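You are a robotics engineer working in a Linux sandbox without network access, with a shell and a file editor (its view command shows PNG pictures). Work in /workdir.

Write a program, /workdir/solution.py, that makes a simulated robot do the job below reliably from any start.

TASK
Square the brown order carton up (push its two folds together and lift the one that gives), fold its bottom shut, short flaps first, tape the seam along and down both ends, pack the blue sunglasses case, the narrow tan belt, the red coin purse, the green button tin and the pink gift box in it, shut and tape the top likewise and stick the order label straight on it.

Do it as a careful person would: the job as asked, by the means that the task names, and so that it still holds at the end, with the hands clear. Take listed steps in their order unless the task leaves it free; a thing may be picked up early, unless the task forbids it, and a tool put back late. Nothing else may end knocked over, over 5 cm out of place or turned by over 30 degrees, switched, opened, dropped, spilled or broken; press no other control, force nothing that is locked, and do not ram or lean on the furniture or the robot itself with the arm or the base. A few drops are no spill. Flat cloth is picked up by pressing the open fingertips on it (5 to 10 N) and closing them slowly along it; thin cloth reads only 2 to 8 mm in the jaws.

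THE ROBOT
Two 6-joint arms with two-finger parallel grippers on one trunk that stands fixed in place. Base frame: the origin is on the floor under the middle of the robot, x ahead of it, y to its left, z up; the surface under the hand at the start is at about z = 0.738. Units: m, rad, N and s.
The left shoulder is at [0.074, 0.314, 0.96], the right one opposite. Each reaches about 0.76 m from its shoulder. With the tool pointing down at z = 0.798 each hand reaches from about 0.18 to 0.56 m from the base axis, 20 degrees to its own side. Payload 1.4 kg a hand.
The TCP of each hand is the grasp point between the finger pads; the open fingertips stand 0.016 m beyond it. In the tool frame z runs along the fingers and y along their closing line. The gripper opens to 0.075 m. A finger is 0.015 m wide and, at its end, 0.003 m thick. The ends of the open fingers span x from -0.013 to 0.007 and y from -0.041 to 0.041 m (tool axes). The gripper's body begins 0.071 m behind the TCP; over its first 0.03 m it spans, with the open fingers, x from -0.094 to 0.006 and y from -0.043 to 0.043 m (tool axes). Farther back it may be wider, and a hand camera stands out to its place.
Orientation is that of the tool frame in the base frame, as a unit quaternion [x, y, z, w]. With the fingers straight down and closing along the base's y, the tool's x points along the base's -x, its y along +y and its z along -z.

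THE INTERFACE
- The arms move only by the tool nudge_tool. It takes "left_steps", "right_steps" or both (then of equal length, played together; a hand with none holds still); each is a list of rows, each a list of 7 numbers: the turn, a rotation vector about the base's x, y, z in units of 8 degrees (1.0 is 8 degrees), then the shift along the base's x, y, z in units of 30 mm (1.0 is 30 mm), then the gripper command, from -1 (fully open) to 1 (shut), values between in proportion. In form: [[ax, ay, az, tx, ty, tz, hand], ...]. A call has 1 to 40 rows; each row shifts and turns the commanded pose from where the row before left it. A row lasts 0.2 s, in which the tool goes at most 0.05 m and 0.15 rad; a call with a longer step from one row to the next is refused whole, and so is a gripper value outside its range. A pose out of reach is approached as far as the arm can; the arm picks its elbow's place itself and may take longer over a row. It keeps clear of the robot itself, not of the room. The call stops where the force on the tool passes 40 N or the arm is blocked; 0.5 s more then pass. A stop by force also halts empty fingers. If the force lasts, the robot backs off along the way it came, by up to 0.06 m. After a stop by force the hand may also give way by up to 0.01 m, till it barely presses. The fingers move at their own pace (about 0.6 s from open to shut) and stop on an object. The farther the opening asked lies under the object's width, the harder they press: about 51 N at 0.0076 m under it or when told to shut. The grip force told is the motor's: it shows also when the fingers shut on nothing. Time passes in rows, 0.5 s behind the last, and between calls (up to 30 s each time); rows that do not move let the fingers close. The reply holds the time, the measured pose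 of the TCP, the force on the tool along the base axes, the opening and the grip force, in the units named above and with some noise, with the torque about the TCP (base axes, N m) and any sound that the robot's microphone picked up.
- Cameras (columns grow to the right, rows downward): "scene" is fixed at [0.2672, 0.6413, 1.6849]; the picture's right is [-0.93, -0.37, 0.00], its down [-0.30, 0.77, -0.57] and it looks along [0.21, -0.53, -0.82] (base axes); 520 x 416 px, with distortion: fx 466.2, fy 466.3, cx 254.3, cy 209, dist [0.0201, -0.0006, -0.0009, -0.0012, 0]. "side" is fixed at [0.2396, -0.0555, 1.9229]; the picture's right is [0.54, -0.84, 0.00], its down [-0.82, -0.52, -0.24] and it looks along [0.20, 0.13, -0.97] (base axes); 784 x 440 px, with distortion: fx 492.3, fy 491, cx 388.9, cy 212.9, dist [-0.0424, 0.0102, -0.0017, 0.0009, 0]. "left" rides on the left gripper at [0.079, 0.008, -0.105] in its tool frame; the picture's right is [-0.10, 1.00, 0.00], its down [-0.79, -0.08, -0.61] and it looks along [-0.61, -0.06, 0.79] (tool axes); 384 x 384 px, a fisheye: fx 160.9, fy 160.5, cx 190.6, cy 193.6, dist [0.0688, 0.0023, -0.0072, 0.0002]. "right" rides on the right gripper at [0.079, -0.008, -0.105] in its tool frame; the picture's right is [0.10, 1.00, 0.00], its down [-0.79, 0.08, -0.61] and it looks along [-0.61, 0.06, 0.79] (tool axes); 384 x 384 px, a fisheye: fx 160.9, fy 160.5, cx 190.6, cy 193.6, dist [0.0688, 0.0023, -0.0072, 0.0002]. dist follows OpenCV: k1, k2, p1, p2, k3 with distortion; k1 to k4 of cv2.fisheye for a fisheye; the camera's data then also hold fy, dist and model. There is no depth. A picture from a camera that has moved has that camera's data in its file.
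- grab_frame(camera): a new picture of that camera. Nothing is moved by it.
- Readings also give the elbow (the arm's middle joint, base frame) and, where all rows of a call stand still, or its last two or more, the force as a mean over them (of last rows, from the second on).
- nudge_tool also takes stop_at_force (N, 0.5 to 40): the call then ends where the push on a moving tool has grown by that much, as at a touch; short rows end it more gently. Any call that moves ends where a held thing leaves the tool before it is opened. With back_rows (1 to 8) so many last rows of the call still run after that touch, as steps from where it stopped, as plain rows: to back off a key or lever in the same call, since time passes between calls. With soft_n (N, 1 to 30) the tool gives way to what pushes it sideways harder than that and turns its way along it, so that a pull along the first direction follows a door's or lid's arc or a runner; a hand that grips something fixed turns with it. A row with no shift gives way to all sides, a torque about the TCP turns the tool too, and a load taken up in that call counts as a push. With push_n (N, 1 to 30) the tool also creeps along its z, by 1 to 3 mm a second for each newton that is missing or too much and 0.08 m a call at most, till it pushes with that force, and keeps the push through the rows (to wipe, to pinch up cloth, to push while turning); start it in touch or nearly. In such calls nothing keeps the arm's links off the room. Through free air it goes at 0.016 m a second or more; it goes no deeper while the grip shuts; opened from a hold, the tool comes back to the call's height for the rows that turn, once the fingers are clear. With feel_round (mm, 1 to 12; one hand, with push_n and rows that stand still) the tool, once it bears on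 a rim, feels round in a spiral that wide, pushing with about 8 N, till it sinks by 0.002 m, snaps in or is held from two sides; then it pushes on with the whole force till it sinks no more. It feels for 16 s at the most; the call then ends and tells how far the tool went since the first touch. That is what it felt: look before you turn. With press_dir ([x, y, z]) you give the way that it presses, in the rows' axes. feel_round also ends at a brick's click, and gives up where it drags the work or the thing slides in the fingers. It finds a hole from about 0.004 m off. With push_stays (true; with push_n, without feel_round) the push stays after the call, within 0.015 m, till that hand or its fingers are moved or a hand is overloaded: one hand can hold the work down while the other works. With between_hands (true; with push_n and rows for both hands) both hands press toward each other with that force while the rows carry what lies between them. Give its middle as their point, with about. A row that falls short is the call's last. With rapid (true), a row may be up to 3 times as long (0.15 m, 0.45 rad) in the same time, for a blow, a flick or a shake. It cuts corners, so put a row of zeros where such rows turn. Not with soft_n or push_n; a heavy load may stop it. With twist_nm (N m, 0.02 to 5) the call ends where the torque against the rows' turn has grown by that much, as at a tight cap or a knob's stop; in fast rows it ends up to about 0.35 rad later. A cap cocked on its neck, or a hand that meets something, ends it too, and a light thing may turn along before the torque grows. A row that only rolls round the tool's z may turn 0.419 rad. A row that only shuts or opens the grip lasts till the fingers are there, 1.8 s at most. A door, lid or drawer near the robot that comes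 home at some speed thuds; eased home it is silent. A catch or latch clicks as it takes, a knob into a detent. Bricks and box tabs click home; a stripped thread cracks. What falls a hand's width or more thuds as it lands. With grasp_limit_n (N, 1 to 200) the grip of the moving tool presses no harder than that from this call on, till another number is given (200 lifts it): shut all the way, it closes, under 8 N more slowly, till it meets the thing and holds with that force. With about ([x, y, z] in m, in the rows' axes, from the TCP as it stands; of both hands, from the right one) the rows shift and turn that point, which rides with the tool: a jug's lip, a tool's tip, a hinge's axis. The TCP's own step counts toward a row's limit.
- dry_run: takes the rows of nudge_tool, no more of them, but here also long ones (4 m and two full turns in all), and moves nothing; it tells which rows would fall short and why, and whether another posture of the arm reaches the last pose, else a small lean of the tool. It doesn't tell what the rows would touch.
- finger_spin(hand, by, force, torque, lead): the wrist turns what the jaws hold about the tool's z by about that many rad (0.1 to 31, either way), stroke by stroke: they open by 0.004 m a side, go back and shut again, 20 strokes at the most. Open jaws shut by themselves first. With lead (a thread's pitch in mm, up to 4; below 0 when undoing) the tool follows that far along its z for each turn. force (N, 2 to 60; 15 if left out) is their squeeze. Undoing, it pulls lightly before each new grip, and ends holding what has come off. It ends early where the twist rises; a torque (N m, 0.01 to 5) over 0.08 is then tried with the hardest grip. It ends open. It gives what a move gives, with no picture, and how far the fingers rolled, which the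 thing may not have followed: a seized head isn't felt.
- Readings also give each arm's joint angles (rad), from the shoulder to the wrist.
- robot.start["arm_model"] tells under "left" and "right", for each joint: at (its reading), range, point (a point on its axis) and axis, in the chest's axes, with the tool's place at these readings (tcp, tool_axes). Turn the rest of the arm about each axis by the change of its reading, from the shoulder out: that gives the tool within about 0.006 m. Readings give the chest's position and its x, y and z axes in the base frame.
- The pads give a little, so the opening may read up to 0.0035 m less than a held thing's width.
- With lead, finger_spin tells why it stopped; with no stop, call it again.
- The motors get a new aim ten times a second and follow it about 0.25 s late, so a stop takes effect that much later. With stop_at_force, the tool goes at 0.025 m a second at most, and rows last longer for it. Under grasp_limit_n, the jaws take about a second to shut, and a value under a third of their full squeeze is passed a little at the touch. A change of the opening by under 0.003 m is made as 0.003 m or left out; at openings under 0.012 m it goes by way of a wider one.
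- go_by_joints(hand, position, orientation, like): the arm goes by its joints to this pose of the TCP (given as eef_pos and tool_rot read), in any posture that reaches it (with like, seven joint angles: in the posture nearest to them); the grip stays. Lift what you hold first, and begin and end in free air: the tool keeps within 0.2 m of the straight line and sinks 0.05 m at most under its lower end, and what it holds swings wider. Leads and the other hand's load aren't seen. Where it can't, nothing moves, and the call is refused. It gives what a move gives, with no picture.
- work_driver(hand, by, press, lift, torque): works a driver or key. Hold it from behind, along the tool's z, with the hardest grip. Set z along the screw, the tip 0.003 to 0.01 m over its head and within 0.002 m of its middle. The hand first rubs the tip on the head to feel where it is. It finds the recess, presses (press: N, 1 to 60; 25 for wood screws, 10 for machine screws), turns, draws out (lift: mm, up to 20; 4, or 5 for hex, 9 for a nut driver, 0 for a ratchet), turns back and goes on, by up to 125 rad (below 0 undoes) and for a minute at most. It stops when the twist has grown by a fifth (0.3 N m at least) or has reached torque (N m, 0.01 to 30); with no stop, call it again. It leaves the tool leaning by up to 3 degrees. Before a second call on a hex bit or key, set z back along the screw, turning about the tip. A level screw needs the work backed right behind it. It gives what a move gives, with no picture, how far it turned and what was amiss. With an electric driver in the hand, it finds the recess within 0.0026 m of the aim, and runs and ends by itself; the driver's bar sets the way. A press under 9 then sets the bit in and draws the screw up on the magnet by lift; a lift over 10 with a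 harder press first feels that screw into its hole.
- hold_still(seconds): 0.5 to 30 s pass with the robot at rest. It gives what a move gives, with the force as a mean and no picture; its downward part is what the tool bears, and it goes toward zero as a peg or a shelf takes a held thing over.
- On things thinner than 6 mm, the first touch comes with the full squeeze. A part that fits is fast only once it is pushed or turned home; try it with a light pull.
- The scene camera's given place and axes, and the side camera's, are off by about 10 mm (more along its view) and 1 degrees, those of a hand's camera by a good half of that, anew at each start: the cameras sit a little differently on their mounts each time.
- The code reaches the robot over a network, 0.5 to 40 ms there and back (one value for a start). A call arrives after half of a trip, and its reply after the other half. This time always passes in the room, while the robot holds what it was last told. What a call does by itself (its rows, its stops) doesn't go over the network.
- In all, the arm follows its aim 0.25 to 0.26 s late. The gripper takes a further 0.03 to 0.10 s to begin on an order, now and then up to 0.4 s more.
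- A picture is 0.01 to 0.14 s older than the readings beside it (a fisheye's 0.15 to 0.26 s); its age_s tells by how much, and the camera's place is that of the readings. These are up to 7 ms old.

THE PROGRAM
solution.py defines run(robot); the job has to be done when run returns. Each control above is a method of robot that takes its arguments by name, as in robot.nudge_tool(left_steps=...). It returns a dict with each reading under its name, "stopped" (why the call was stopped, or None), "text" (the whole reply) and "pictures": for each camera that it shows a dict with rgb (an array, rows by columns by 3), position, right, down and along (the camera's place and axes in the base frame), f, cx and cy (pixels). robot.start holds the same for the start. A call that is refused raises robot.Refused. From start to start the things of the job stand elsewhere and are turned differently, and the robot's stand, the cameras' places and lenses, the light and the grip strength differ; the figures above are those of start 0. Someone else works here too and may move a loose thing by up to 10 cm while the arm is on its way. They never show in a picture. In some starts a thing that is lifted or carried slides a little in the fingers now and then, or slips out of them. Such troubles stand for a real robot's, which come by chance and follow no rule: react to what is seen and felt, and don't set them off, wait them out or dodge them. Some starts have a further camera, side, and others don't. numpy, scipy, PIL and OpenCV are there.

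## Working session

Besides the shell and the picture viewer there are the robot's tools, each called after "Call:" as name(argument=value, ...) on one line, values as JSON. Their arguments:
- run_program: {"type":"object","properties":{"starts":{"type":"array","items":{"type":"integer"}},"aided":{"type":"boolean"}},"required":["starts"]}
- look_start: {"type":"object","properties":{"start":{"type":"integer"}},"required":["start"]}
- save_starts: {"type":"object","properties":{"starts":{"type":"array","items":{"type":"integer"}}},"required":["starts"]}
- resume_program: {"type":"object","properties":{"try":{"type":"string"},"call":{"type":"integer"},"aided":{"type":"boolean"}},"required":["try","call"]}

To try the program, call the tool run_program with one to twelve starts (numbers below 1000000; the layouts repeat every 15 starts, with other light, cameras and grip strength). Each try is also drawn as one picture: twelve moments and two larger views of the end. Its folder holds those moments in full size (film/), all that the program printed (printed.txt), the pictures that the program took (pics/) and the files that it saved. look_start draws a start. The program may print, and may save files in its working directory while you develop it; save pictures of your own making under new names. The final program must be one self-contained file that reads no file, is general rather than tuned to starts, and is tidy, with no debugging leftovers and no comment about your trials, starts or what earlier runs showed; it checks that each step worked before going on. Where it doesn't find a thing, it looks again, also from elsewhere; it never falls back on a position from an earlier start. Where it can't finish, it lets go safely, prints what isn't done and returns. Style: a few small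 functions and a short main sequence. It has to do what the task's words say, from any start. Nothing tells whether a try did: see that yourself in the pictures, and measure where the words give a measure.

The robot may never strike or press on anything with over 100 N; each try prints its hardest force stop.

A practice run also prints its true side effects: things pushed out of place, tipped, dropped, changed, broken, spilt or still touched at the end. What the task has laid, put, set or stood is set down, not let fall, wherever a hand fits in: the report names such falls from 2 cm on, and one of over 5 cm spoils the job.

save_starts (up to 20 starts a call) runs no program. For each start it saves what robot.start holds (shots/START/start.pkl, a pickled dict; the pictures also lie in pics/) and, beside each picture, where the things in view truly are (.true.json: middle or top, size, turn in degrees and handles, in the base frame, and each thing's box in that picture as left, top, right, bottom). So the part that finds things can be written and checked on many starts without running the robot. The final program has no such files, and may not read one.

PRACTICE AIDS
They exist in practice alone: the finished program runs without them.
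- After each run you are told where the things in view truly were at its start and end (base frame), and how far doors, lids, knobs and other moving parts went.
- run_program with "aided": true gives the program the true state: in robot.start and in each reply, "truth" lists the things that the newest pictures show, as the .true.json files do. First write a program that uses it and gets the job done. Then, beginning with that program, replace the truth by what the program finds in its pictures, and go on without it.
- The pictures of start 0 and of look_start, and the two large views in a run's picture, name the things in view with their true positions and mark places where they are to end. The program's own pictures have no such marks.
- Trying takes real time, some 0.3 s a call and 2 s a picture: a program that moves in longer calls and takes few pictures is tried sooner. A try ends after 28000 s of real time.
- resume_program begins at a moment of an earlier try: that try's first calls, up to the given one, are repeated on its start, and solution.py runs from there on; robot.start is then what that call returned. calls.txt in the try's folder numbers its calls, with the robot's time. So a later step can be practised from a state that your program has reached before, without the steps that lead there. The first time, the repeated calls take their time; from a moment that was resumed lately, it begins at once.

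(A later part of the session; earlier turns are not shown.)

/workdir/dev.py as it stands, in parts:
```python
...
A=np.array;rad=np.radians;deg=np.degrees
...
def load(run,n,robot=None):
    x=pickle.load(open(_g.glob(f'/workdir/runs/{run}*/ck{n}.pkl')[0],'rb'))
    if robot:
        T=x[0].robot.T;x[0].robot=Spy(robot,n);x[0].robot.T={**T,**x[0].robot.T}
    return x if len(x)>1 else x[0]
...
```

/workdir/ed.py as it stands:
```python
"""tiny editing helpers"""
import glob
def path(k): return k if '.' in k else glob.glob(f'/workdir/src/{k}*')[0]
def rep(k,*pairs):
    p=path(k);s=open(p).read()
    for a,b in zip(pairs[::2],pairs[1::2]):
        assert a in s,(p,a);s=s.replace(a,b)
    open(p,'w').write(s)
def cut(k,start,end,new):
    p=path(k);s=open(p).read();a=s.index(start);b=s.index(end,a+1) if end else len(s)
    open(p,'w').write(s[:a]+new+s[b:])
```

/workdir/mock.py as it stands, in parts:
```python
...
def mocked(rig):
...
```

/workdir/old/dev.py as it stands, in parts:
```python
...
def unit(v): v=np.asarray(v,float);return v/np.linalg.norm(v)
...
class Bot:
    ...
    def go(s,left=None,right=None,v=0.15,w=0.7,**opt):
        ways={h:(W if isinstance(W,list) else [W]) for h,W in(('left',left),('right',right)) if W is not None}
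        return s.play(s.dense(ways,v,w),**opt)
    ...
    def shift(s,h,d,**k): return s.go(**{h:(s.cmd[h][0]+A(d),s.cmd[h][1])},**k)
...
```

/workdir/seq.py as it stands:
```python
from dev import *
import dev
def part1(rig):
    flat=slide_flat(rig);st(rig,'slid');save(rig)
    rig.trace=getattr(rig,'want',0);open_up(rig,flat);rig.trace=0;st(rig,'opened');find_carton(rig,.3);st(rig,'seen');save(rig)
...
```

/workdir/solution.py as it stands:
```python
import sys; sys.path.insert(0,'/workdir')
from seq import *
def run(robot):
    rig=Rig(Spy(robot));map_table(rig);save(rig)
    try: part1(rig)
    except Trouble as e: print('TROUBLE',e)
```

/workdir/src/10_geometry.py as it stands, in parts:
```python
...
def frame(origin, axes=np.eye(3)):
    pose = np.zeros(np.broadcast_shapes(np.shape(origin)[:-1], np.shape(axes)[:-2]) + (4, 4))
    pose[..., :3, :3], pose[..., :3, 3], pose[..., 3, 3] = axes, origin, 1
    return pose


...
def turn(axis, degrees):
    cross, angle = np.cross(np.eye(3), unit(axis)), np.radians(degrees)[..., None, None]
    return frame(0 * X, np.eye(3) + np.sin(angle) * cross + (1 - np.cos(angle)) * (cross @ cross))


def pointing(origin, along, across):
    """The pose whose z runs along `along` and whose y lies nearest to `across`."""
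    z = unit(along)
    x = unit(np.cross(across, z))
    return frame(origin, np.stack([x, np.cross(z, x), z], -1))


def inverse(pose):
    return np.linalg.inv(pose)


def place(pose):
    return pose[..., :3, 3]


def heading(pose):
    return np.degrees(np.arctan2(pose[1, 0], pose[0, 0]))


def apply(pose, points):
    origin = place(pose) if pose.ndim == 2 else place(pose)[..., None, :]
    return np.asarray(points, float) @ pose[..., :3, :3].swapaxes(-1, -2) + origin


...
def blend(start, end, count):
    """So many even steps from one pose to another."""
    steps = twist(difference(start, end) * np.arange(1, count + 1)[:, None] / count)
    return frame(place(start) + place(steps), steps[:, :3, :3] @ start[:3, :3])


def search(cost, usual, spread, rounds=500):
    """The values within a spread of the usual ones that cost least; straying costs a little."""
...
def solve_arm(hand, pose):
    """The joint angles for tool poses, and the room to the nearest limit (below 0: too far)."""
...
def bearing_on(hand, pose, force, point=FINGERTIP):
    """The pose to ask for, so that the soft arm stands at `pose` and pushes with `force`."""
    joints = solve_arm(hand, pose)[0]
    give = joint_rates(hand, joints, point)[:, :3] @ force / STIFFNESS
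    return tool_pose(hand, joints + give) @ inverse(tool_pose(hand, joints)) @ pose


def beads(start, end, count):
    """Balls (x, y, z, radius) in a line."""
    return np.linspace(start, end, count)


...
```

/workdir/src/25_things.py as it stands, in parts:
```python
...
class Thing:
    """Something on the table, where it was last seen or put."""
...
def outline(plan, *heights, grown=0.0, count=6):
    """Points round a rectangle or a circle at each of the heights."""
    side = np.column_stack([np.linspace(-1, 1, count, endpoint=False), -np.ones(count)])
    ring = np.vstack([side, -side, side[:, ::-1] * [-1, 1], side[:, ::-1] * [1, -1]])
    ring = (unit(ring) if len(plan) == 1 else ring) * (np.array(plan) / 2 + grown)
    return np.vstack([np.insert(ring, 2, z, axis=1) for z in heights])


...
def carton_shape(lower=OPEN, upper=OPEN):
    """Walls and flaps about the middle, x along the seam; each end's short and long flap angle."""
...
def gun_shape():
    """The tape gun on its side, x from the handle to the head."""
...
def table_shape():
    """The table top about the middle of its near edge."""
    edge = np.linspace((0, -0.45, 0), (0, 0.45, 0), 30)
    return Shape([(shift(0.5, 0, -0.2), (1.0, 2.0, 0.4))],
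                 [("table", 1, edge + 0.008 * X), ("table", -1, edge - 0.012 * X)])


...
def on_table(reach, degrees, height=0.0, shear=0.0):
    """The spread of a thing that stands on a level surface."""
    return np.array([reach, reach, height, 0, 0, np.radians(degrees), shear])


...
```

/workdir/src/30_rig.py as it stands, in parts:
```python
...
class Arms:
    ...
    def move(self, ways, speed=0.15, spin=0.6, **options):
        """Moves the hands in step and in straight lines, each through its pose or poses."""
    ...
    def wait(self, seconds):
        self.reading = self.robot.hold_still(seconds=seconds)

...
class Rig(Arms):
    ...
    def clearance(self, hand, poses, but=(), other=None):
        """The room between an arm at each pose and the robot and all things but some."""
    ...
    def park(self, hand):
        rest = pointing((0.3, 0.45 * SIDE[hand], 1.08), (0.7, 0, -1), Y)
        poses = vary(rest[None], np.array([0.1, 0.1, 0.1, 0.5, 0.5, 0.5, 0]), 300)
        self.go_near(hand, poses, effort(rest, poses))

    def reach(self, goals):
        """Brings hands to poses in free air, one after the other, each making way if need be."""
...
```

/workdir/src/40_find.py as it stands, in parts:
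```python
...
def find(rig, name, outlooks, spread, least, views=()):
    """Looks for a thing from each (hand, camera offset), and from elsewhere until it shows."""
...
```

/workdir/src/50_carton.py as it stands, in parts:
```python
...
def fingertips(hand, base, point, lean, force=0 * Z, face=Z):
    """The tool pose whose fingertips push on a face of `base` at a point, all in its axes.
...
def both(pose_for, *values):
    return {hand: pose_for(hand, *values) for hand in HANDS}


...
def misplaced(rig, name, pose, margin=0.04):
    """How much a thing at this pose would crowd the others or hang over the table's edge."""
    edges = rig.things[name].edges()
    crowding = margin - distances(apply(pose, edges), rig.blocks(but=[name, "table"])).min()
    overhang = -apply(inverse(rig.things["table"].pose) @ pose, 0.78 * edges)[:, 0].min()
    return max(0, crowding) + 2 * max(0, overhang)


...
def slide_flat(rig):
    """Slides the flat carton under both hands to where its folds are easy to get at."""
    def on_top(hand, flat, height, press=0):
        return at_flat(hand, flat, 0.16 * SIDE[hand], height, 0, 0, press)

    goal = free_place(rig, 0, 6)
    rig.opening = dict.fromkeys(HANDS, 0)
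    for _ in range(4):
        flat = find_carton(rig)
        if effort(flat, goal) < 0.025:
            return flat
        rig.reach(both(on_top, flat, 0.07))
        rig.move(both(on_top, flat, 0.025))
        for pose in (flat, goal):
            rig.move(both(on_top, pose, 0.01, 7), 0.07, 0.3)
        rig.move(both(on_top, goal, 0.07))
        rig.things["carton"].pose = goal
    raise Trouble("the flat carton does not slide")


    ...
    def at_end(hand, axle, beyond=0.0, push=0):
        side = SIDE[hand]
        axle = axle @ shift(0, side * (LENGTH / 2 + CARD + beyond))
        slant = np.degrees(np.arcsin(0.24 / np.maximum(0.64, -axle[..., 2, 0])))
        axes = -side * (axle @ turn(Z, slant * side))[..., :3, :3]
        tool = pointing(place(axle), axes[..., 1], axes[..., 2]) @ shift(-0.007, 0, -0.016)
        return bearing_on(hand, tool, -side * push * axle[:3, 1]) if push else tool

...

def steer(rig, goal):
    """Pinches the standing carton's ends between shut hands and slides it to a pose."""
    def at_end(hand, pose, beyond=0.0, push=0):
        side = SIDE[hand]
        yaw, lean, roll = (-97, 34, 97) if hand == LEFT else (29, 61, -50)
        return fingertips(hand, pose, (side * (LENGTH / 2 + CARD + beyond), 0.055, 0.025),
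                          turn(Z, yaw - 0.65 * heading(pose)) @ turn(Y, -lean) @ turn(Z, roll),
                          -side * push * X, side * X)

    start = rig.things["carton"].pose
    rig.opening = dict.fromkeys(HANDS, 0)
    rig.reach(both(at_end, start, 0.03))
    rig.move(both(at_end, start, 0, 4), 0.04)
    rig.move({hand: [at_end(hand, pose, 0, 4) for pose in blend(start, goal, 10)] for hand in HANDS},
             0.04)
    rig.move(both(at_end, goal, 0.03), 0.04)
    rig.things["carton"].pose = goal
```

```bash
cd /workdir && for r in 036 038; do tail -n +3 runs/${r}_start4/solution.py; cut -c1-125 runs/${r}_start4/printed.txt | sed 's/ e\[[^]]*\]//g' | head -14; done
```

```text
def run(robot):
    rig=load('035',108,robot);S=standing(rig)
    rig.move({h:shift(0,.04*s,.02)@rig.pose[h] for h,s in SIDE.items()})
    rig.opening={h:0 for h in HANDS}
    rig.swing({h:short(S,h,0,off=.05) for h in HANDS})
    arc=lambda a,b,**k:{h:[short(S,h,p,**k) for p in np.linspace(a,b,7)] for h in HANDS}
    for top,wait in ((45,0),(90,0),(90,15),(120,0),(120,15),(120,30)):
        rig.move(arc(0,top),.08)
        if wait:rig.reading=rig.robot.hold_still(seconds=wait)
        st(rig,(top,wait));rig.move(arc(top,0),.08);st(rig,'back',[])
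    rig.robot.hold_still(seconds=15);snap(rig,'scene');st(rig,'later',[]);save(rig)
111 (45, 0) L F[0 4 3] R F[ 1 -5  2] | lbf=37 ltf=1 lw=87 rbf=37 rw=87 [0.334, 0.005, 0.876] -89.0 90
112 back | lbf=16 ltf=1 lw=87 rbf=16 rw=87 [0.334, 0.006, 0.876] -89.0 90
113 (90, 0) L F[-1  2  4] R F[-1 -4  4] | fbf=-1 lbf=86 ltf=1 lw=87 rbf=85 rw=87 [0.334, 0.004, 0.876] -
114 back | fbf=-1 lbf=42 ltf=1 lw=87 rbf=42 rw=87 [0.334, 0.004, 0.876] -89.0 90
116 (90, 15) L F[-1  2  4] R F[ 0 -2  3] | fbf=-1 lbf=85 ltf=1 lw=87 rbf=84 rw=87 [0.334, 0.004, 0.876] 
117 back | fbf=-1 lbf=49 lw=87 rbf=49 rw=87 [0.334, 0.004, 0.876] -89.0 90
118 (120, 0) L F[1 0 4] R F[0 1 4] | fbf=-1 lbf=109 ltf=1 lw=87 rbf=108 rw=87 [0.334, 0.004, 0.876] -89.
119 back | fbf=-1 lbf=56 lw=87 rbf=55 rw=87 [0.334, 0.004, 0.876] -89.0 90
121 (120, 15) L F[-1  0  2] R F[-1  1  3] | fbf=-1 lbf=110 ltf=1 lw=87 rbf=109 rw=87 [0.334, 0.004, 0.87
122 back | fbf=-1 lbf=66 lw=87 rbf=65 rw=87 [0.334, 0.004, 0.876] -89.0 90
124 (120, 30) L F[-1  0  4] R F[2 0 3] | fbf=-1 lbf=111 ltf=1 lw=87 rbf=110 rw=87 [0.334, 0.004, 0.876] 
125 back | fbf=-1 lbf=66 lw=87 rbf=66 rw=87 [0.334, 0.004, 0.876] -89.0 90
127 later | fbf=-1 lbf=66 lw=87 rbf=66 rw=87 [0.334, 0.004, 0.876] -89.0 90
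CK 127
def run(robot):
    rig=load('036',127,robot);S=standing(rig)
    arc=lambda a,b,**k:{h:[short(S,h,p,lean=32-max(0,p-100)*.4,**k) for p in np.linspace(a,b,7)] for h in HANDS}
    rig.move(arc(0,150,r=.06),.1);st(rig,150)
    for p in(160,170):rig.move({h:w[-1] for h,w in arc(0,p,r=.06).items()},.08);st(rig,p)
    rig.reading=rig.robot.hold_still(seconds=10);st(rig,170);rig.move(arc(170,30),.08);st(rig,'back',[])
    rig.move({h:shift(0,0,.05)@rig.pose[h] for h in HANDS})
    rig.move({h:[long(S,h,0,.105,.012),long(S,h,0,.065,.012)] for h in HANDS});save(rig)
    for p in (15,30,45,60,75,90,95):
        rig.move({h:long(S,h,p) for h in HANDS},.06);st(rig,p)
        if abs(rig.force(LEFT)[0])>11:break
    snap(rig,'scene');save(rig)
128 150 L F[0 3 6] R F[ 0 -2  5] | fbf=-1 lbf=140 ltf=1 lw=88 rbf=136 rw=88 [0.332, 0.003, 0.876] -89.0 
129 160 L F[1 2 4] R F[ 0 -3  5] | fbf=-1 lbf=152 ltf=1 lw=88 rbf=146 rw=88 [0.332, 0.003, 0.876] -89
130 170 L F[-3  3  5] R F[ 0 -2  5] | fbf=-1 lbf=155 ltf=1 lw=89 rbf=154 rw=89 [0.331, 0.003, 0.876] 
131 170 L F[-3  4  5] R F[-1 -4  4] | fbf=-1 lbf=155 ltf=1 lw=89 rbf=154 rw=89 [0.331, 0.003, 0.876] 
132 back | fbf=-1 lbf=94 ltf=1 lw=89 rbf=94 rw=89 [0.33, 0.002, 0.876] -89.0 90
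!! reach left 7 10 -0.0 [0.219 1.051 0.434 1.173 0.477 0.533]
CK 134
135 15 L F[6 1 0] R F[-4 -1  0] | bbf=5 fbf=6 lbf=94 lw=87 rbf=94 rw=87 [0.332, 0.003, 0.876] -82.0 9
136 30 L F[9 0 1] R F[-6 -2  2] | bbf=11 fbf=18 lbf=94 lw=87 rbf=94 rw=87 [0.33, 0.001, 0.876] -80.0 
137 45 L F[9 0 3] R F[-7 -2  3] | bbf=19 fbf=32 lbf=94 lw=87 rbf=94 rw=87 [0.328, 0.001, 0.876] -80.0
138 60 L F[7 1 5] R F[-5 -1  4] | bbf=36 fbf=45 lbf=94 lw=87 rbf=94 rw=87 [0.328, 0.001, 0.876] -8
139 75 L F[6 1 5] R F[-5 -1  4] | bbf=55 fbf=61 lbf=94 lw=87 rbf=94 rw=87 [0.328, 0.001, 0.876] -80.0
140 90 L F[4 2 5] R F[-4  1  3] | bbf=74 fbf=75 lbf=94 lw=87 rbf=94 rw=87 [0.328, 0.001, 0.876] -80.0
141 95 L F[3 1 6] R F[-2  1  3] | bbf=78 fbf=79 lbf=94 lw=87 rbf=94 rw=87 [0.328, 0.001, 0.876] -80.0
```

```bash
cd /workdir && python3 - <<'E'
from ed import *
cut('50','    def on_top(hand','    goal = free_place','''    def on_top(hand, flat, height, force=0 * Z):
        return fingertips(hand, flat, (0, 0.16 * SIDE[hand], height), turn(Y, -8), force)

    def dragging(hand):
        way = place(inverse(goal) @ on_top(hand, goal, 0) - inverse(goal) @ on_top(hand, flat, 0))
        return on_top(hand, goal, 0.008, 3.5 * unit(way) - 7 * Z)

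''')
rep('50','''        for pose in (flat, goal):
            rig.move(both(on_top, pose, 0.01, 7), 0.07, 0.3)
''','''        rig.move(both(on_top, flat, 0.008, -7 * Z), 0.05)
        rig.move(both(dragging), 0.07, 0.3)
''','''    rig.move({hand: [at_end(hand, pose, 0, 4) for pose in blend(start, goal, 10)] for hand in HANDS},
             0.04)
''','''    poses = [*blend(start, goal @ turn(Z, 0.08 * (heading(goal) - heading(start))), 10), goal]
    rig.move({hand: [at_end(hand, pose, 0, pinch) for pose in poses] for hand in HANDS}, 0.04)
''','def steer(rig, goal):','def steer(rig, goal, pinch=4):','both(at_end, start, 0, 4)','both(at_end, start, 0, pinch)')
E
cat > src/55_fold.py <<'E'
# ---------------------------------------------------------------- folding the flaps

SPRING_BACK = 0.6


def at_flap(hand, carton, quarter, angle, lean, push=0.0, beyond=0.0, press=0.0):
    """Shut fingertips on the outside of an upper flap; `quarter` counts walls from the -x end."""
    long = quarter % 2
    hinge = carton @ turn(Z, 90 * quarter) @ shift(-((WIDTH if long else LENGTH) + CARD) / 2, 0,
                                                    WALL / 2 - 0.005 * (not long))
    inward = turn(Y, angle)[:3, 0]
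    return fingertips(hand, hinge, apply(turn(Y, angle), (-CARD / 2 - beyond, 0, 0.06)), lean,
                      push * inward - press * Z, -inward)


def at_short_flap(hand, carton, angle, *effort):
    lean = turn(Y, -np.interp(angle, (90, 150), (42, 20)))
    return at_flap(hand, carton, 2 * (hand == LEFT), angle, lean, *effort)


def at_long_flap(hand, carton, angle, *effort):
    lean = turn(Z, 50 * (hand == LEFT)) @ turn(Y, -57)
    return at_flap(hand, carton, 1 if hand == LEFT else 3, angle, lean, *effort)


def sweep(rig, pose_for, angles, *effort):
    """Takes each hand along with its flap from one angle to another."""
    carton = rig.things["carton"].pose
    rig.move({hand: [pose_for(hand, carton, angle, *effort) for angle in np.linspace(*ends, 10)]
              for hand, ends in angles.items()}, 0.06)


def fold_short_flaps(rig, lower, right_angle):
    """Creases both short flaps; folded to 152 degrees, a flap springs back to about level."""
    carton, angles = rig.things["carton"], {LEFT: 152, RIGHT: right_angle}
    rig.opening = dict.fromkeys(HANDS, 0)
    rig.reach(both(at_short_flap, carton.pose, 0, 0, 0.03))
    rig.move(both(at_short_flap, carton.pose, 0), 0.06)
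    sweep(rig, at_short_flap, {hand: (0, angles[hand]) for hand in HANDS}, 4)
    rig.wait(12)
    sweep(rig, at_short_flap, {hand: (angles[hand], 30) for hand in HANDS})
    carton.shape = carton_shape(lower, (90, 0))


def fold_long_flaps(rig, lower):
    """Creases both long flaps at once, so that the light carton is not pushed away."""
    carton = rig.things["carton"]
    rig.reach(both(at_long_flap, carton.pose, 0, 0, 0.03))
    rig.move(both(at_long_flap, carton.pose, 0), 0.06)
    sweep(rig, at_long_flap, dict.fromkeys(HANDS, (0, 90)), 7)
    rig.wait(10)
    sweep(rig, at_long_flap, dict.fromkeys(HANDS, (90, 50)))
    rig.move(both(at_long_flap, carton.pose, 50, 0, 0.03))
    carton.shape = carton_shape(lower, (90, 90 * SPRING_BACK))


E
cat > src/60_tape.py <<'E'
# ---------------------------------------------------------------- taping

GUN_WEIGHT, GUN_CENTRE, ROLLER_PUSH, TAPE_DOWN = 4.5, shift(0.03), 9, 0.062
# The gun lies handy for the first grip, but only the second lets the wrist stand it on its roller.
FIRST_GRIP = shift(-0.058, HANDLE_Y, -0.002) @ turn(Y, -20) @ DOWN
SECOND_GRIP = shift(-0.038, HANDLE_Y, -0.002) @ turn(Y, -15) @ turn(Z, 180) @ DOWN
ON_ROLLER = pointing(0 * X, Y, -X) @ inverse(ROLLER)
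GUN_BALLS = np.vstack([beads((-0.14, HANDLE_Y, 0, 0.017), (-0.02, HANDLE_Y, 0, 0.017), 5),
                       np.insert(apply(ROLL, outline((0.05,), 0, count=2)), 3, 0.03, axis=1),
                       beads((0.1, -0.02, 0, 0.028), (0.13, -0.04, 0, 0.026), 2)])


def take_gun(rig, grip):
    """Takes the gun by its handle and lifts it off the table."""
    gun = rig.things["tape gun"]
    rig.opening[RIGHT] = 0.06
    find(rig, "tape gun", [(RIGHT, (-0.12, y, 0.25)) for y in (-0.12, 0.04)], on_table(0.11, 30), 0.55)
    rig.reach({RIGHT: gun.pose @ grip @ shift(z=-0.08)})
    rig.move({RIGHT: gun.pose @ grip}, 0.08)
    rig.grip(RIGHT, 0)
    rig.load[RIGHT] = np.column_stack([apply(inverse(grip), GUN_BALLS[:, :3]), GUN_BALLS[:, 3]])
    rig.move({RIGHT: holding_gun(grip, shift(z=0.012) @ gun.pose)}, 0.05)
    return rig.things.pop("tape gun").pose


def holding_gun(grip, pose, force=0 * Z):
    """The tool pose that bears the gun at a pose and pushes with its roller."""
    tool = bearing_on(RIGHT, pose @ grip, GUN_WEIGHT * Z, inverse(grip) @ GUN_CENTRE)
    return bearing_on(RIGHT, tool, force, inverse(grip) @ ROLLER)


def lay_gun(rig, grip, poses):
    """Carries the gun low over the table through the poses and lays it down at the last."""
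    rig.move({RIGHT: [holding_gun(grip, shift(z=0.012) @ pose) for pose in poses]}, 0.08, 0.4)
    rig.move({RIGHT: poses[-1] @ grip}, 0.03)
    rig.grip(RIGHT, 0.06)
    rig.load[RIGHT] = rig.load[RIGHT][:0]
    rig.things["tape gun"] = Thing(gun_shape(), poses[-1])
    rig.move({RIGHT: rig.pose[RIGHT] @ shift(z=-0.08)})


def turning_place(rig, home):
    """Where the gun can be laid down so that both grips are in reach."""
    def pose(x, y, yaw):
        return shift(x, y) @ home @ turn(Z, yaw)

    def cost(*values):
        grips = pose(*values) @ [FIRST_GRIP, SECOND_GRIP]
        ease = rig.ease(RIGHT, np.vstack([grips, grips @ shift(z=-0.08)]), ["tape gun", "table"])
        way = zip(blend(home, pose(*values), 4), (0, 0.005, 0.01, 0.02))
        return max(0, 0.02 - ease.min()) + sum(misplaced(rig, "tape gun", *step) for step in way)

    choices = [search(cost, (0, 0, yaw), (0.15, 0.25, 50)) for yaw in (-50, 75)]
    return pose(*min(choices, key=lambda values: cost(*values)))


def tape_seam(rig, grip):
    """Rolls tape up the far end, along the seam and down the near end, the left hand holding."""
    def gun_at(along, height, facing, lean, push=ROLLER_PUSH, beyond=0.0):
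        normal = apply(turn(Y, facing), Z)
        roller = (along, 0, height) + (ROLLER_RADIUS + beyond) * normal
        pose = top @ frame(roller) @ turn(Y, lean) @ ON_ROLLER
        return holding_gun(grip, pose, top[:3, :3] @ (-push * normal + push / 5 * np.cross(Y, normal)))

    def ahead(height, press=0, push=0.0):
        return fingertips(LEFT, top, (0.085, 0, height), turn(Y, -40), (push, 0, -press))

    def behind(height, press=0, push=0.0):
        return fingertips(LEFT, top, (-0.06, -0.02, height), turn(Z, BEHIND[0]) @ turn(Y, -BEHIND[1])
                          @ turn(Z, BEHIND[2]), (push, 0, -press))

    def roll(holding, *stations):
        for station in stations:
            push = ROLLER_PUSH * np.sin(np.radians(station[2]))
            rig.move({RIGHT: gun_at(*station), LEFT: holding(0, 15, 0.8 * push)}, 0.04, 0.25)

    top, end = rig.things["carton"].pose @ shift(z=WALL / 2 + CARD / 2), LENGTH / 2 + CARD
    rig.opening[LEFT] = WIDE
    rig.reach({LEFT: ahead(0.075), RIGHT: gun_at(-end, -0.02, -90, 5, 0, 0.035)})
    rig.move({LEFT: [ahead(0, 12), ahead(0, 15)]}, 0.05)
    rig.move({RIGHT: [gun_at(-end, -TAPE_DOWN, -90, 5, 0, beyond) for beyond in (0.02, 0)]}, 0.05)
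    roll(ahead, (-end, -TAPE_DOWN, -90, 5), *[(-end, 0, facing, 5) for facing in (-90, -60, -30, 0)],
         (-0.04, 0, 0, 8), (0.035, 0, 0, 10))
    rig.move({LEFT: [ahead(0), ahead(0) @ shift(z=-0.06)]}, 0.06)
    rig.opening[LEFT] = 0
    rig.park(LEFT)
    rig.move({RIGHT: [gun_at(0.035, 0, 0, lean) for lean in (20, 30, 40)]}, 0.05, 0.25)
    rig.go(LEFT, behind(0.035))
    rig.move({LEFT: [behind(0), behind(0, 15)]}, 0.05)
    roll(behind, *[(end, 0, facing, 50) for facing in (0, 30, 60, 90)], (end, -TAPE_DOWN, 90, 52))
    rig.move({RIGHT: gun_at(end, -TAPE_DOWN, 90, 52, 0), LEFT: behind(0, 15)}, 0.05)
    rig.move({RIGHT: gun_at(end, -TAPE_DOWN, 90, 15, 0, 0.125)}, 0.05)
    rig.move({LEFT: [behind(0), behind(0.04)]}, 0.06)


BEHIND = [110, 50, 0]


E
cat > tmp/s2.py <<'E'
from mock import *
import dev
rig=mocked(pickle.load(open('tmp/rig17.pkl','rb')));T={'table':Thing(table_shape(),shift(.2,0,.74))};rig.things=T
rig.opening={LEFT:0,RIGHT:.022};end=.123
ST=[(-end,-.02,-90,5,0,.035),(-end,-.062,-90,5,0,.02),(-end,-.062,-90,5),(-end,0,-90,5),(-end,0,0,5),(.035,0,0,10),(.035,0,0,40),(end,0,0,50),(end,0,90,50),(end,-.062,90,52),(end,-.062,90,52,0),(end,-.062,90,15,0,.125)]
def gun_at(top,grip,along,height,facing,lean,push=9,beyond=0.):
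    n=apply(turn(Y,facing),Z);r=(along,0,height)+(.012+beyond)*n
    return holding_gun(grip,top@frame(r)@turn(Y,lean)@ON_ROLLER,top[:3,:3]@(-push*n))
for hd in (140,150,160):
  for beta in (5,15,25):
    grip=shift(-0.038, HANDLE_Y, -0.002)@turn(Y,-beta)@turn(Z,180)@DOWN
    rig.load[RIGHT]=np.column_stack([apply(inverse(grip),GUN_BALLS[:,:3]),GUN_BALLS[:,3]]);o=[]
    for x,y in((.41,0),(.42,.07),(.48,.04)):
        for z in(.107,.19):
            top=shift(x,y,.74+z)@turn(Z,hd);P=A([gun_at(top,grip,*s) for s in ST]);m=solve_arm(RIGHT,P)[1];c=rig.clearance(RIGHT,P,['table'])
            o.append('%5.2f@%-2d %3.0f'%(m.min(),m.argmin(),1000*c.min()))
    print(hd,beta,' | '.join(o))
E
./py tmp/s2.py
```

```text
140 5  0.30@10 -26 |  0.62@10  -7 |  0.48@10 -24 |  0.70@9   -6 |  0.41@10  16 |  0.68@10  32
140 15  0.52@9  -18 |  0.52@9  -17 |  0.54@9  -12 |  0.54@9  -11 |  0.68@9   30 |  0.68@9   27
140 25  0.39@9  -20 |  0.39@9  -20 |  0.41@9  -16 |  0.41@9  -13 |  0.53@9   28 |  0.34@0   26
150 5  0.14@10 -26 |  0.54@10  -6 |  0.31@10 -25 |  0.62@10  -8 |  0.24@10  16 |  0.57@10  34
150 15  0.48@10 -18 |  0.64@3  -17 |  0.62@10 -18 |  0.69@9  -19 |  0.52@10  21 |  0.32@0   22
150 25  0.51@9  -27 |  0.51@9  -27 |  0.54@9  -24 |  0.44@0  -24 |  0.40@0   15 | -0.19@0   13
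160 5 -0.02@10 -25 |  0.39@9   -0 |  0.15@10 -24 |  0.53@10   2 |  0.09@10  15 |  0.20@0   51
160 15  0.32@10 -16 |  0.48@3  -16 |  0.44@10 -14 |  0.41@0  -10 |  0.25@0   25 | -0.26@0   37
160 25  0.53@9  -30 |  0.21@0  -29 |  0.50@0  -23 | -0.09@0  -23 | -0.19@0   20 | -0.80@0   22
```

```bash
cd /workdir && python3 - <<'E'
from ed import *
cut('tmp/s2.py','for hd in (140',None,'''grip=SECOND_GRIP;rig.load[RIGHT]=np.column_stack([apply(inverse(grip),GUN_BALLS[:,:3]),GUN_BALLS[:,3]])
ST[-1]=(end,.04,90,30,0,.06)
TOPS=[shift(x,y,.74+z)@turn(Z,150) for x,y in((.41,0),(.42,.07),(.48,.04)) for z in(.107,.19)]
for top in TOPS:
    P=A([gun_at(top,grip,*s) for s in ST]);print((1000*rig.clearance(RIGHT,P,['table'])).round())
    rig.opening[LEFT]=WIDE
    for lean in (30,40,50):
        L=fingertips(LEFT,top@turn(Z,180),(-.085,0,0),turn(Y,-lean));print('   ahead',lean,why(rig,LEFT,L)[:-7],(1000*rig.clearance(RIGHT,P[3:6],['table'],other=L)).round())
rig.opening[LEFT]=0
def cost(x,y,yaw,lean,roll,pr=0):
    o=[]
    for top in TOPS:
        L=fingertips(LEFT,top,(x,y,0),turn(Z,yaw)@turn(Y,-lean)@turn(Z,roll));T['c']=Thing(Shape([(shift(z=-.05),(.24,.17,.1))],[]),top@shift(z=-.02))
        P=A([gun_at(top,grip,*s) for s in ST[6:]])
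        o.append(rig.ease(LEFT,A([L]*len(P)),['table'],other=P).min())
    if pr:print(A(o))
    return max(0,.03-min(o))
for i in range(3):
    v=search(cost,(-.06,-.02,110,50,0),(.04,.04,80,25,120),300);print(v);cost(*v,1)
''')
rep('60','fingertips(LEFT, top, (0.085, 0, height), turn(Y, -40),','fingertips(LEFT, top, (0.085, 0, height), turn(Z, 180) @ turn(Y, -40),')
E
./py tmp/s2.py
```

```text
[219. 199. 185. 204. 201. 137.  87.  -5.  -9. -15. -18.  -0.]
   ahead 30 left room 0.91  [] [ 90. 144. -27.]
   ahead 40 left room 0.71  [] [ 96. 159.   4.]
   ahead 50 left room 0.53  [] [ 98. 160.   5.]
[248. 224. 211. 238. 238. 159.  87.  -5.  -9. -14. -17.  -1.]
   ahead 30 left room 0.89  [] [ 90. 145. -27.]
   ahead 40 left room 0.93  [] [ 96. 160.   4.]
   ahead 50 left room 0.73  [] [ 99. 161.   6.]
[231. 213. 202. 218. 216. 142.  69.  -8. -11. -14. -18.  -0.]
   ahead 30 left room 0.76  [] [ 94. 145. -26.]
   ahead 40 left room 0.56  [] [101. 159.   6.]
   ahead 50 left room 0.37  [] [103. 161.   8.]
[259. 236. 225. 251. 250. 141.  71.  -5.  -9. -15. -19.   1.]
   ahead 30 left room 0.91  []  [ 93. 145. -26.]
   ahead 40 left room 0.79  [] [100. 160.   7.]
   ahead 50 left room 0.60  [] [103. 162.   9.]
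[270. 253. 240. 254. 251. 178. 106.  33.  29.  25.  21.  41.]
   ahead 30 left room 1.04  []  [ 90. 145. -26.]
   ahead 40 left room 0.82  []  [ 97. 159.   3.]
   ahead 50 left room 0.63  [] [ 99. 160.   5.]
[295. 272. 260. 283. 282. 181. 106.  36.  33.  26.  22.  41.]
   ahead 30 left room 0.90  []  [ 90. 146. -26.]
   ahead 40 left room 1.03  []  [ 97. 160.   4.]
   ahead 50 left room 0.82  []  [ 99. 161.   5.]
[ -0.069  -0.055 108.     74.857 113.379]
[ 0.012  0.013 -0.019 -0.01  -0.01  -0.017]
[ -0.022  -0.06  131.347  65.761 109.843]
[ 0.018  0.018 -0.022 -0.022 -0.001 -0.011]
[ -0.064  -0.06  108.559  75.    120.   ]
[ 0.013  0.013 -0.018 -0.015 -0.012 -0.017]
```

```bash
cd /workdir && python3 - <<'E'
from ed import *
cut('tmp/s2.py','ST[-1]=',None,'''ST[7:]=[(end,0,0,40),(end,0,90,40),(end,-.06,90,42),(end,-.06,90,42,0),(end,.04,90,25,0,.06)]
rig.opening[LEFT]=0
for hd in (140,150,160):
  for cx,cy in ((.44,-.06),(.44,0),(.44,.06),(.48,-.02),(.48,.04)):
    TOPS=[shift(cx,cy,.74+z)@turn(Z,hd) for z in(.107,.19)];PP=[A([gun_at(top,grip,*s) for s in ST]) for top in TOPS]
    def cost(x,y,yaw,lean,roll,pr=0):
        o=[]
        for top,P in zip(TOPS,PP):
            L=fingertips(LEFT,top,(x,y,0),turn(Z,yaw)@turn(Y,-lean)@turn(Z,roll));T['c']=Thing(Shape([(shift(z=-.05),(.24,.17,.1))],[]),top@shift(z=-.03))
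            o.append(rig.ease(LEFT,A([L]*6),['table'],other=P[6:]).min())
        return .03-min(o)
    v=min([search(cost,(-.03,-.02,y0,50,r0),(.06,.04,60,25,90),200) for y0,r0 in((130,60),(130,-40))],key=lambda v:cost(*v))
    T.pop('c');print(hd,cx,cy,'right %.0f'%(1000*min(rig.ease(RIGHT,P,['table']).min() for P in PP)),'left %.0f'%(30-1000*cost(*v)),v.round(2))
''')
E
time ./py tmp/s2.py
```

```text
140 0.44 -0.06 right 35 left 27 [ -0.    -0.06 118.87  72.4  100.08]
140 0.44 0 right 20 left 4 [  0.03  -0.06 118.82  72.79 -30.  ]
140 0.44 0.06 right 18 left -26 [  0.03  -0.06 146.44  72.43 138.29]
140 0.48 -0.02 right 48 left 6 [  0.03  -0.06 132.44  75.    47.41]
140 0.48 0.04 right 42 left -19 [  0.03  -0.06 141.6   75.    80.08]
150 0.44 -0.06 right 36 left 31 [ -0.03  -0.03 115.24  53.44  19.44]
150 0.44 0 right 29 left 31 [ -0.    -0.05 117.94  73.25  -2.82]
150 0.44 0.06 right 15 left 11 [  0.03  -0.06 140.59  66.65 146.26]
150 0.48 -0.02 right 50 left 31 [  0.    -0.04 120.22  68.4   12.01]
150 0.48 0.04 right 38 left 20 [  0.03  -0.06 136.81  74.78  74.76]
160 0.44 -0.06 right 23 left 31 [ -0.05  -0.04  99.15  53.83 -23.5 ]
160 0.44 0 right 38 left 31 [ -0.03  -0.04 118.64  52.14  13.31]
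160 0.44 0.06 right 24 left 31 [ -0.04  -0.05 118.12  63.13 -21.25]
160 0.48 -0.02 right -19 left 31 [ -0.04  -0.03 122.92  53.01  13.54]
160 0.48 0.04 right -31 left 31 [ -0.02  -0.03 122.3   55.72  44.96]
real	0m22.901s
user	0m22.844s
sys	0m0.044s
```

```bash
cd /workdir && ls && wc -l *.py && ls src 2>/dev/null; cat solution.py; cat seq.py; cat dev.py
```

```text
__pycache__
dev.py
ed.py
exp.py
mock.py
mont.py
old
pics
py
runs
seq.py
shots
solution.py
src
start0
tmp
  122 dev.py
   11 ed.py
   62 exp.py
   30 mock.py
   21 mont.py
    7 seq.py
    6 solution.py
  259 total
10_geometry.py
20_camera.py
25_things.py
30_rig.py
40_find.py
50_carton.py
55_fold.py
60_tape.py
import sys; sys.path.insert(0,'/workdir')
from seq import *
def run(robot):
    rig=Rig(Spy(robot));map_table(rig);save(rig)
    try: part1(rig)
    except Trouble as e: print('TROUBLE',e)
from dev import *
import dev
def part1(rig):
    flat=slide_flat(rig);st(rig,'slid');save(rig)
    rig.trace=getattr(rig,'want',0);open_up(rig,flat);rig.trace=0;st(rig,'opened');find_carton(rig,.3);st(rig,'seen');save(rig)
    tip_over(rig,0,90);rig.stood=rig.things['carton'].pose;find_carton(rig,.2);st(rig,'stood');save(rig)
    steer(rig,free_place(rig,150));find_carton(rig,.2);st(rig,'steered');save(rig)
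"""dev helpers: loads src/*.py into this namespace, wraps the robot to log truth and to checkpoint."""
import glob as _g, pickle, os, time, sys, copy
for _f in sorted(_g.glob('/workdir/src/[0-9]*.py')): exec(compile(open(_f).read(),_f,'exec'))
np.set_printoptions(precision=3,suppress=True,linewidth=200)
A=np.array;rad=np.radians;deg=np.degrees
NAMES={'sunglasses case':'blue sunglasses case','belt':'narrow tan belt','coin purse':'red coin purse','button tin':'green button tin','gift box':'pink gift box','tape gun':'red tape gun','label':'order label','tray':'cream picking tray'}
class Spy:
    """stands in for robot: counts calls, keeps truth, prints unusual reply lines"""
    def __init__(s,robot,n=0):
        s.r=robot;s.start=robot.start;s.Refused=robot.Refused;s.n=n;s.T={};s.now={};s.took(robot.start,False)
    def took(s,r,show=True):
        if 'truth' in r:
            s.now={t['name'].replace('brown order carton ',''):t for t in r['truth']};s.T.update(s.now)
        extra=[l for l in r['text'].split('\n') if not l.startswith(('time','left_','right_','chest','stops so','taken')) and 'joints allow' not in l]
        if extra and show:print('  #',s.n,extra)
    def __getattr__(s,k):
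        if k.startswith('__') or k=='r': raise AttributeError(k)
        def f(**kw):
            s.n+=1;r=getattr(s.r,k)(**kw);s.took(r);return r
        return f
    def __getstate__(s): return dict(n=s.n,T=s.T,now=s.now)
_look=Rig.look
def _look2(s,*hands):
    V=_look(s,*hands);os.makedirs('v',exist_ok=True)
    for i,v in enumerate(V):
        v.truth=dict(s.robot.now);v.n=s.robot.n-len(V)+1+i;v.things=copy.deepcopy(s.things)
        pickle.dump(v,open('v/%04d.pkl'%v.n,'wb'));cv2.imwrite('v/%04d.png'%v.n,v.rgb[...,::-1])
    return V
Rig.look=_look2
def snap(rig,*cams):
    os.makedirs('v',exist_ok=True)
    for c in cams or ['scene']: cv2.imwrite('v/%04d.png'%(rig.robot.n+1),rig.robot.grab_frame(camera=c)['pictures'][c]['rgb'][...,::-1])
def ang(rig): return ' '.join(''.join(w[0] for w in k.split())+'=%d'%t['now'] for k,t in sorted(rig.robot.now.items()) if 'now' in t and abs(t['now'])>1.9 and k not in('back wall','right wall'))
def st(rig,tag,hands=HANDS):
    c=rig.robot.now.get('brown order carton',{})
    print(rig.robot.n,tag,*[f"{h[0].upper()}{rig.force(h).round().astype(int)}" for h in hands],'|',ang(rig),c.get('centre',''),c.get('yaw',''),c.get('tilt',''),flush=True)
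def save(rig,*more):
    pickle.dump((rig,*more),open('ck%d.pkl'%rig.robot.n,'wb'));print('CK',rig.robot.n,'t=%.0f'%rig.reading['time'])
def load(run,n,robot=None):
    x=pickle.load(open(_g.glob(f'/workdir/runs/{run}*/ck{n}.pkl')[0],'rb'))
    if robot:
        T=x[0].robot.T;x[0].robot=Spy(robot,n);x[0].robot.T={**T,**x[0].robot.T}
    return x if len(x)>1 else x[0]
def view(run,n): return pickle.load(open(_g.glob(f'/workdir/runs/{run}*/v/{n:04d}.pkl')[0],'rb'))
def dmm(a,b): d=difference(a,b);return '%s %s'%((d[:3]*1000).round().astype(int),deg(d[3:]).round(1))
_play=Arms.play
def _play2(s,paths,**o):
    for h,P in paths.items():
        q,m=solve_arm(h,A(P))
        if m.min()<0.02: print('!! reach',s.robot.n+1,h,m.argmin(),len(P),m.min().round(2),q[m.argmin()])
    r=_play(s,paths,**o)
    with open('log.pkl','ab') as f: pickle.dump(dict(n=s.robot.n,opening=dict(s.opening),sent=dict(s.sent),pose=dict(s.pose),felt={h:s.felt_pose(h) for h in HANDS},truth=s.robot.now,r={k:v for k,v in s.reading.items() if k not in('pictures','truth')}),f)
    if getattr(s,'trace',0): st(s,sys._getframe(2).f_code.co_name)
    return r
Arms.play=_play2
def log(run):
    out=[]
    with open(_g.glob(f'/workdir/runs/{run}*/log.pkl')[0],'rb') as f:
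        while True:
            try: out.append(pickle.load(f))
            except EOFError: return out
def ortho(v,F,xr,yr,res=0.0005,grid=0.02):
    """picture of the plane z=0 of frame F; x to the right, y up"""
    x,y=np.meshgrid(np.arange(*xr,res),np.arange(yr[1],yr[0],-res))
    p=v.pixels(apply(F,np.stack([x,y,0*x],-1))).astype(np.float32)
    im=cv2.remap(v.rgb,p[...,0],p[...,1],cv2.INTER_CUBIC)
    if grid:
        for gx in np.arange(-1,1,grid):
            for gy in np.arange(-1,1,grid):
                cv2.circle(im,(int(round((gx-xr[0])/res)),int(round((yr[1]-gy)/res))),1 if min(abs(gx),abs(gy))>1e-6 else 2,(0,0,255),-1)
    return im
def show(ims,cols=2,to='/workdir/tmp/a.png'):
    rows=[np.hstack(ims[i:i+cols]) for i in range(0,len(ims),cols)];W=max(r.shape[1] for r in rows)
    cv2.imwrite(to,np.vstack([np.pad(r,((0,0),(0,W-r.shape[1]),(0,0))) for r in rows])[...,::-1])
def overlay(v,shape,pose,k=2):
    im=v.rgb.copy();im[v.clear==0]//=2;im=cv2.resize(im,None,fx=k,fy=k,interpolation=2)
    for c,w,p,*f in shape.marks:
        if f: d=apply(inverse(pose),place(v.pose))-p;p=p[dot(d,f[0])*dot(d,f[1])<0]
        for q in (v.pixels(apply(pose,p))+.5)*k-.5: cv2.circle(im,q.round().astype(int).tolist(),1,(0,0,255) if w>0 else (255,0,255),-1)
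    return im
def true_pose(T,name,near):
    """truth in the frame convention of the program (the symmetric variant nearest to `near`)"""
    if name=='carton':
        c=T.get('brown order carton');w=T.get('back wall')
        if not(c and w): return None
        if w['now']>170: return frame(w['pivot'][:2]+[c['foot_top_z'][0]])@turn(Z,deg(np.arctan2(-w['axis'][1],-w['axis'][0])))@shift(0,.205,0)
        F=pointing((A(c['centre'])+w['centre'])/2,w['axis'],np.cross(w['axis'],A(w['pivot'])-w['centre']));V=A([F@turn(a,d) for a,d in((X,0),(X,180),(Y,180),(Z,180))])
    elif NAMES.get(name) in T:
        t=T[NAMES[name]];F=frame(t['centre'])@turn(Z,t['yaw'])
        if name in GOODS or name=='tray': F=F@shift(z=-t['size'][2]/2)
        V=F@turn(Z,np.arange(0,360,1 if name in('belt','button tin') else 90))
    else: return None
    return V[effort(near,V).argmin()]
_spot=spot;_fit=fit;LAST={}
def fit(views,shape,*a):
    r=_fit(views,shape,*a);LAST['fit']=r
    if len(views)<6 and os.path.isdir('v'): show([overlay(v,shape,r[0]) for v in views],3,'v/fit%04d.png'%views[-1].n)
    return r
def spot(rig,name,views,*a):
    if not views: return True
    before=rig.things[name].pose;ok=_spot(rig,name,views,*a);t=rig.things[name];T={}
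    for v in views:T.update(v.truth)
    F=true_pose(T,name,t.pose);G=getattr(rig,'gauge',None)
    if G is None and F is not None: rig.__dict__.setdefault('pairs',[]).append((place(F),place(t.pose)))
    if G is not None or not ok or name in('board','table'):
        print('  see',rig.robot.n,name,'%.2f'%LAST['fit'][1],'' if ok else 'NO',place(t.pose)[:2],'%.0f'%heading(t.pose),'skew %.0f'%t.skew if abs(t.skew)>.1 else '','moved %.0f'%(1000*norm(place(before)-place(t.pose))),'err '+dmm(G@F,t.pose) if F is not None and G is not None else '',flush=True)
    if G is None and name=='tray' and hasattr(rig,'pairs'):
        a,b=map(A,zip(*rig.pairs));ca,cb=(a-a.mean(0))@[1,1j,0],(b-b.mean(0))@[1,1j,0]
        rig.gauge=frame(b[0])@turn(Z,deg(np.angle((cb*ca.conj()).sum())))@frame(-a[0]);print('  gauge',dmm(np.eye(4),rig.gauge),((apply(rig.gauge,a)-b)[1:,:2]*1000).round().ravel())
    return ok
def why(s,h,P):
    q,m=solve_arm(h,P);M,R=s.balls(h,P);o=[]
    for k,b in [*[(k,t.blocks()) for k,t in s.things.items()],('body',BODY)]:
        d=distances(M,b)-R
        if k=='body': d[:7]=1
        if d.min()<.012:o.append('%s #%d %.0f'%(k,d.argmin(),1000*d.min()))
    return '%s room %.2f %s %s all %.0f'%(h,m,q.round(1) if m<.1 else '',o,1000*s.clearance(h,P,other=s.pose[OTHER[h]]))
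_go=Rig.go
def _go2(s,h,goals):
    try: return _go(s,h,goals)
    except Trouble: print('  WHY goal',why(s,h,np.reshape(goals,(-1,4,4))[0]),'| from',why(s,h,s.pose[h]));raise
Rig.go=_go2
```

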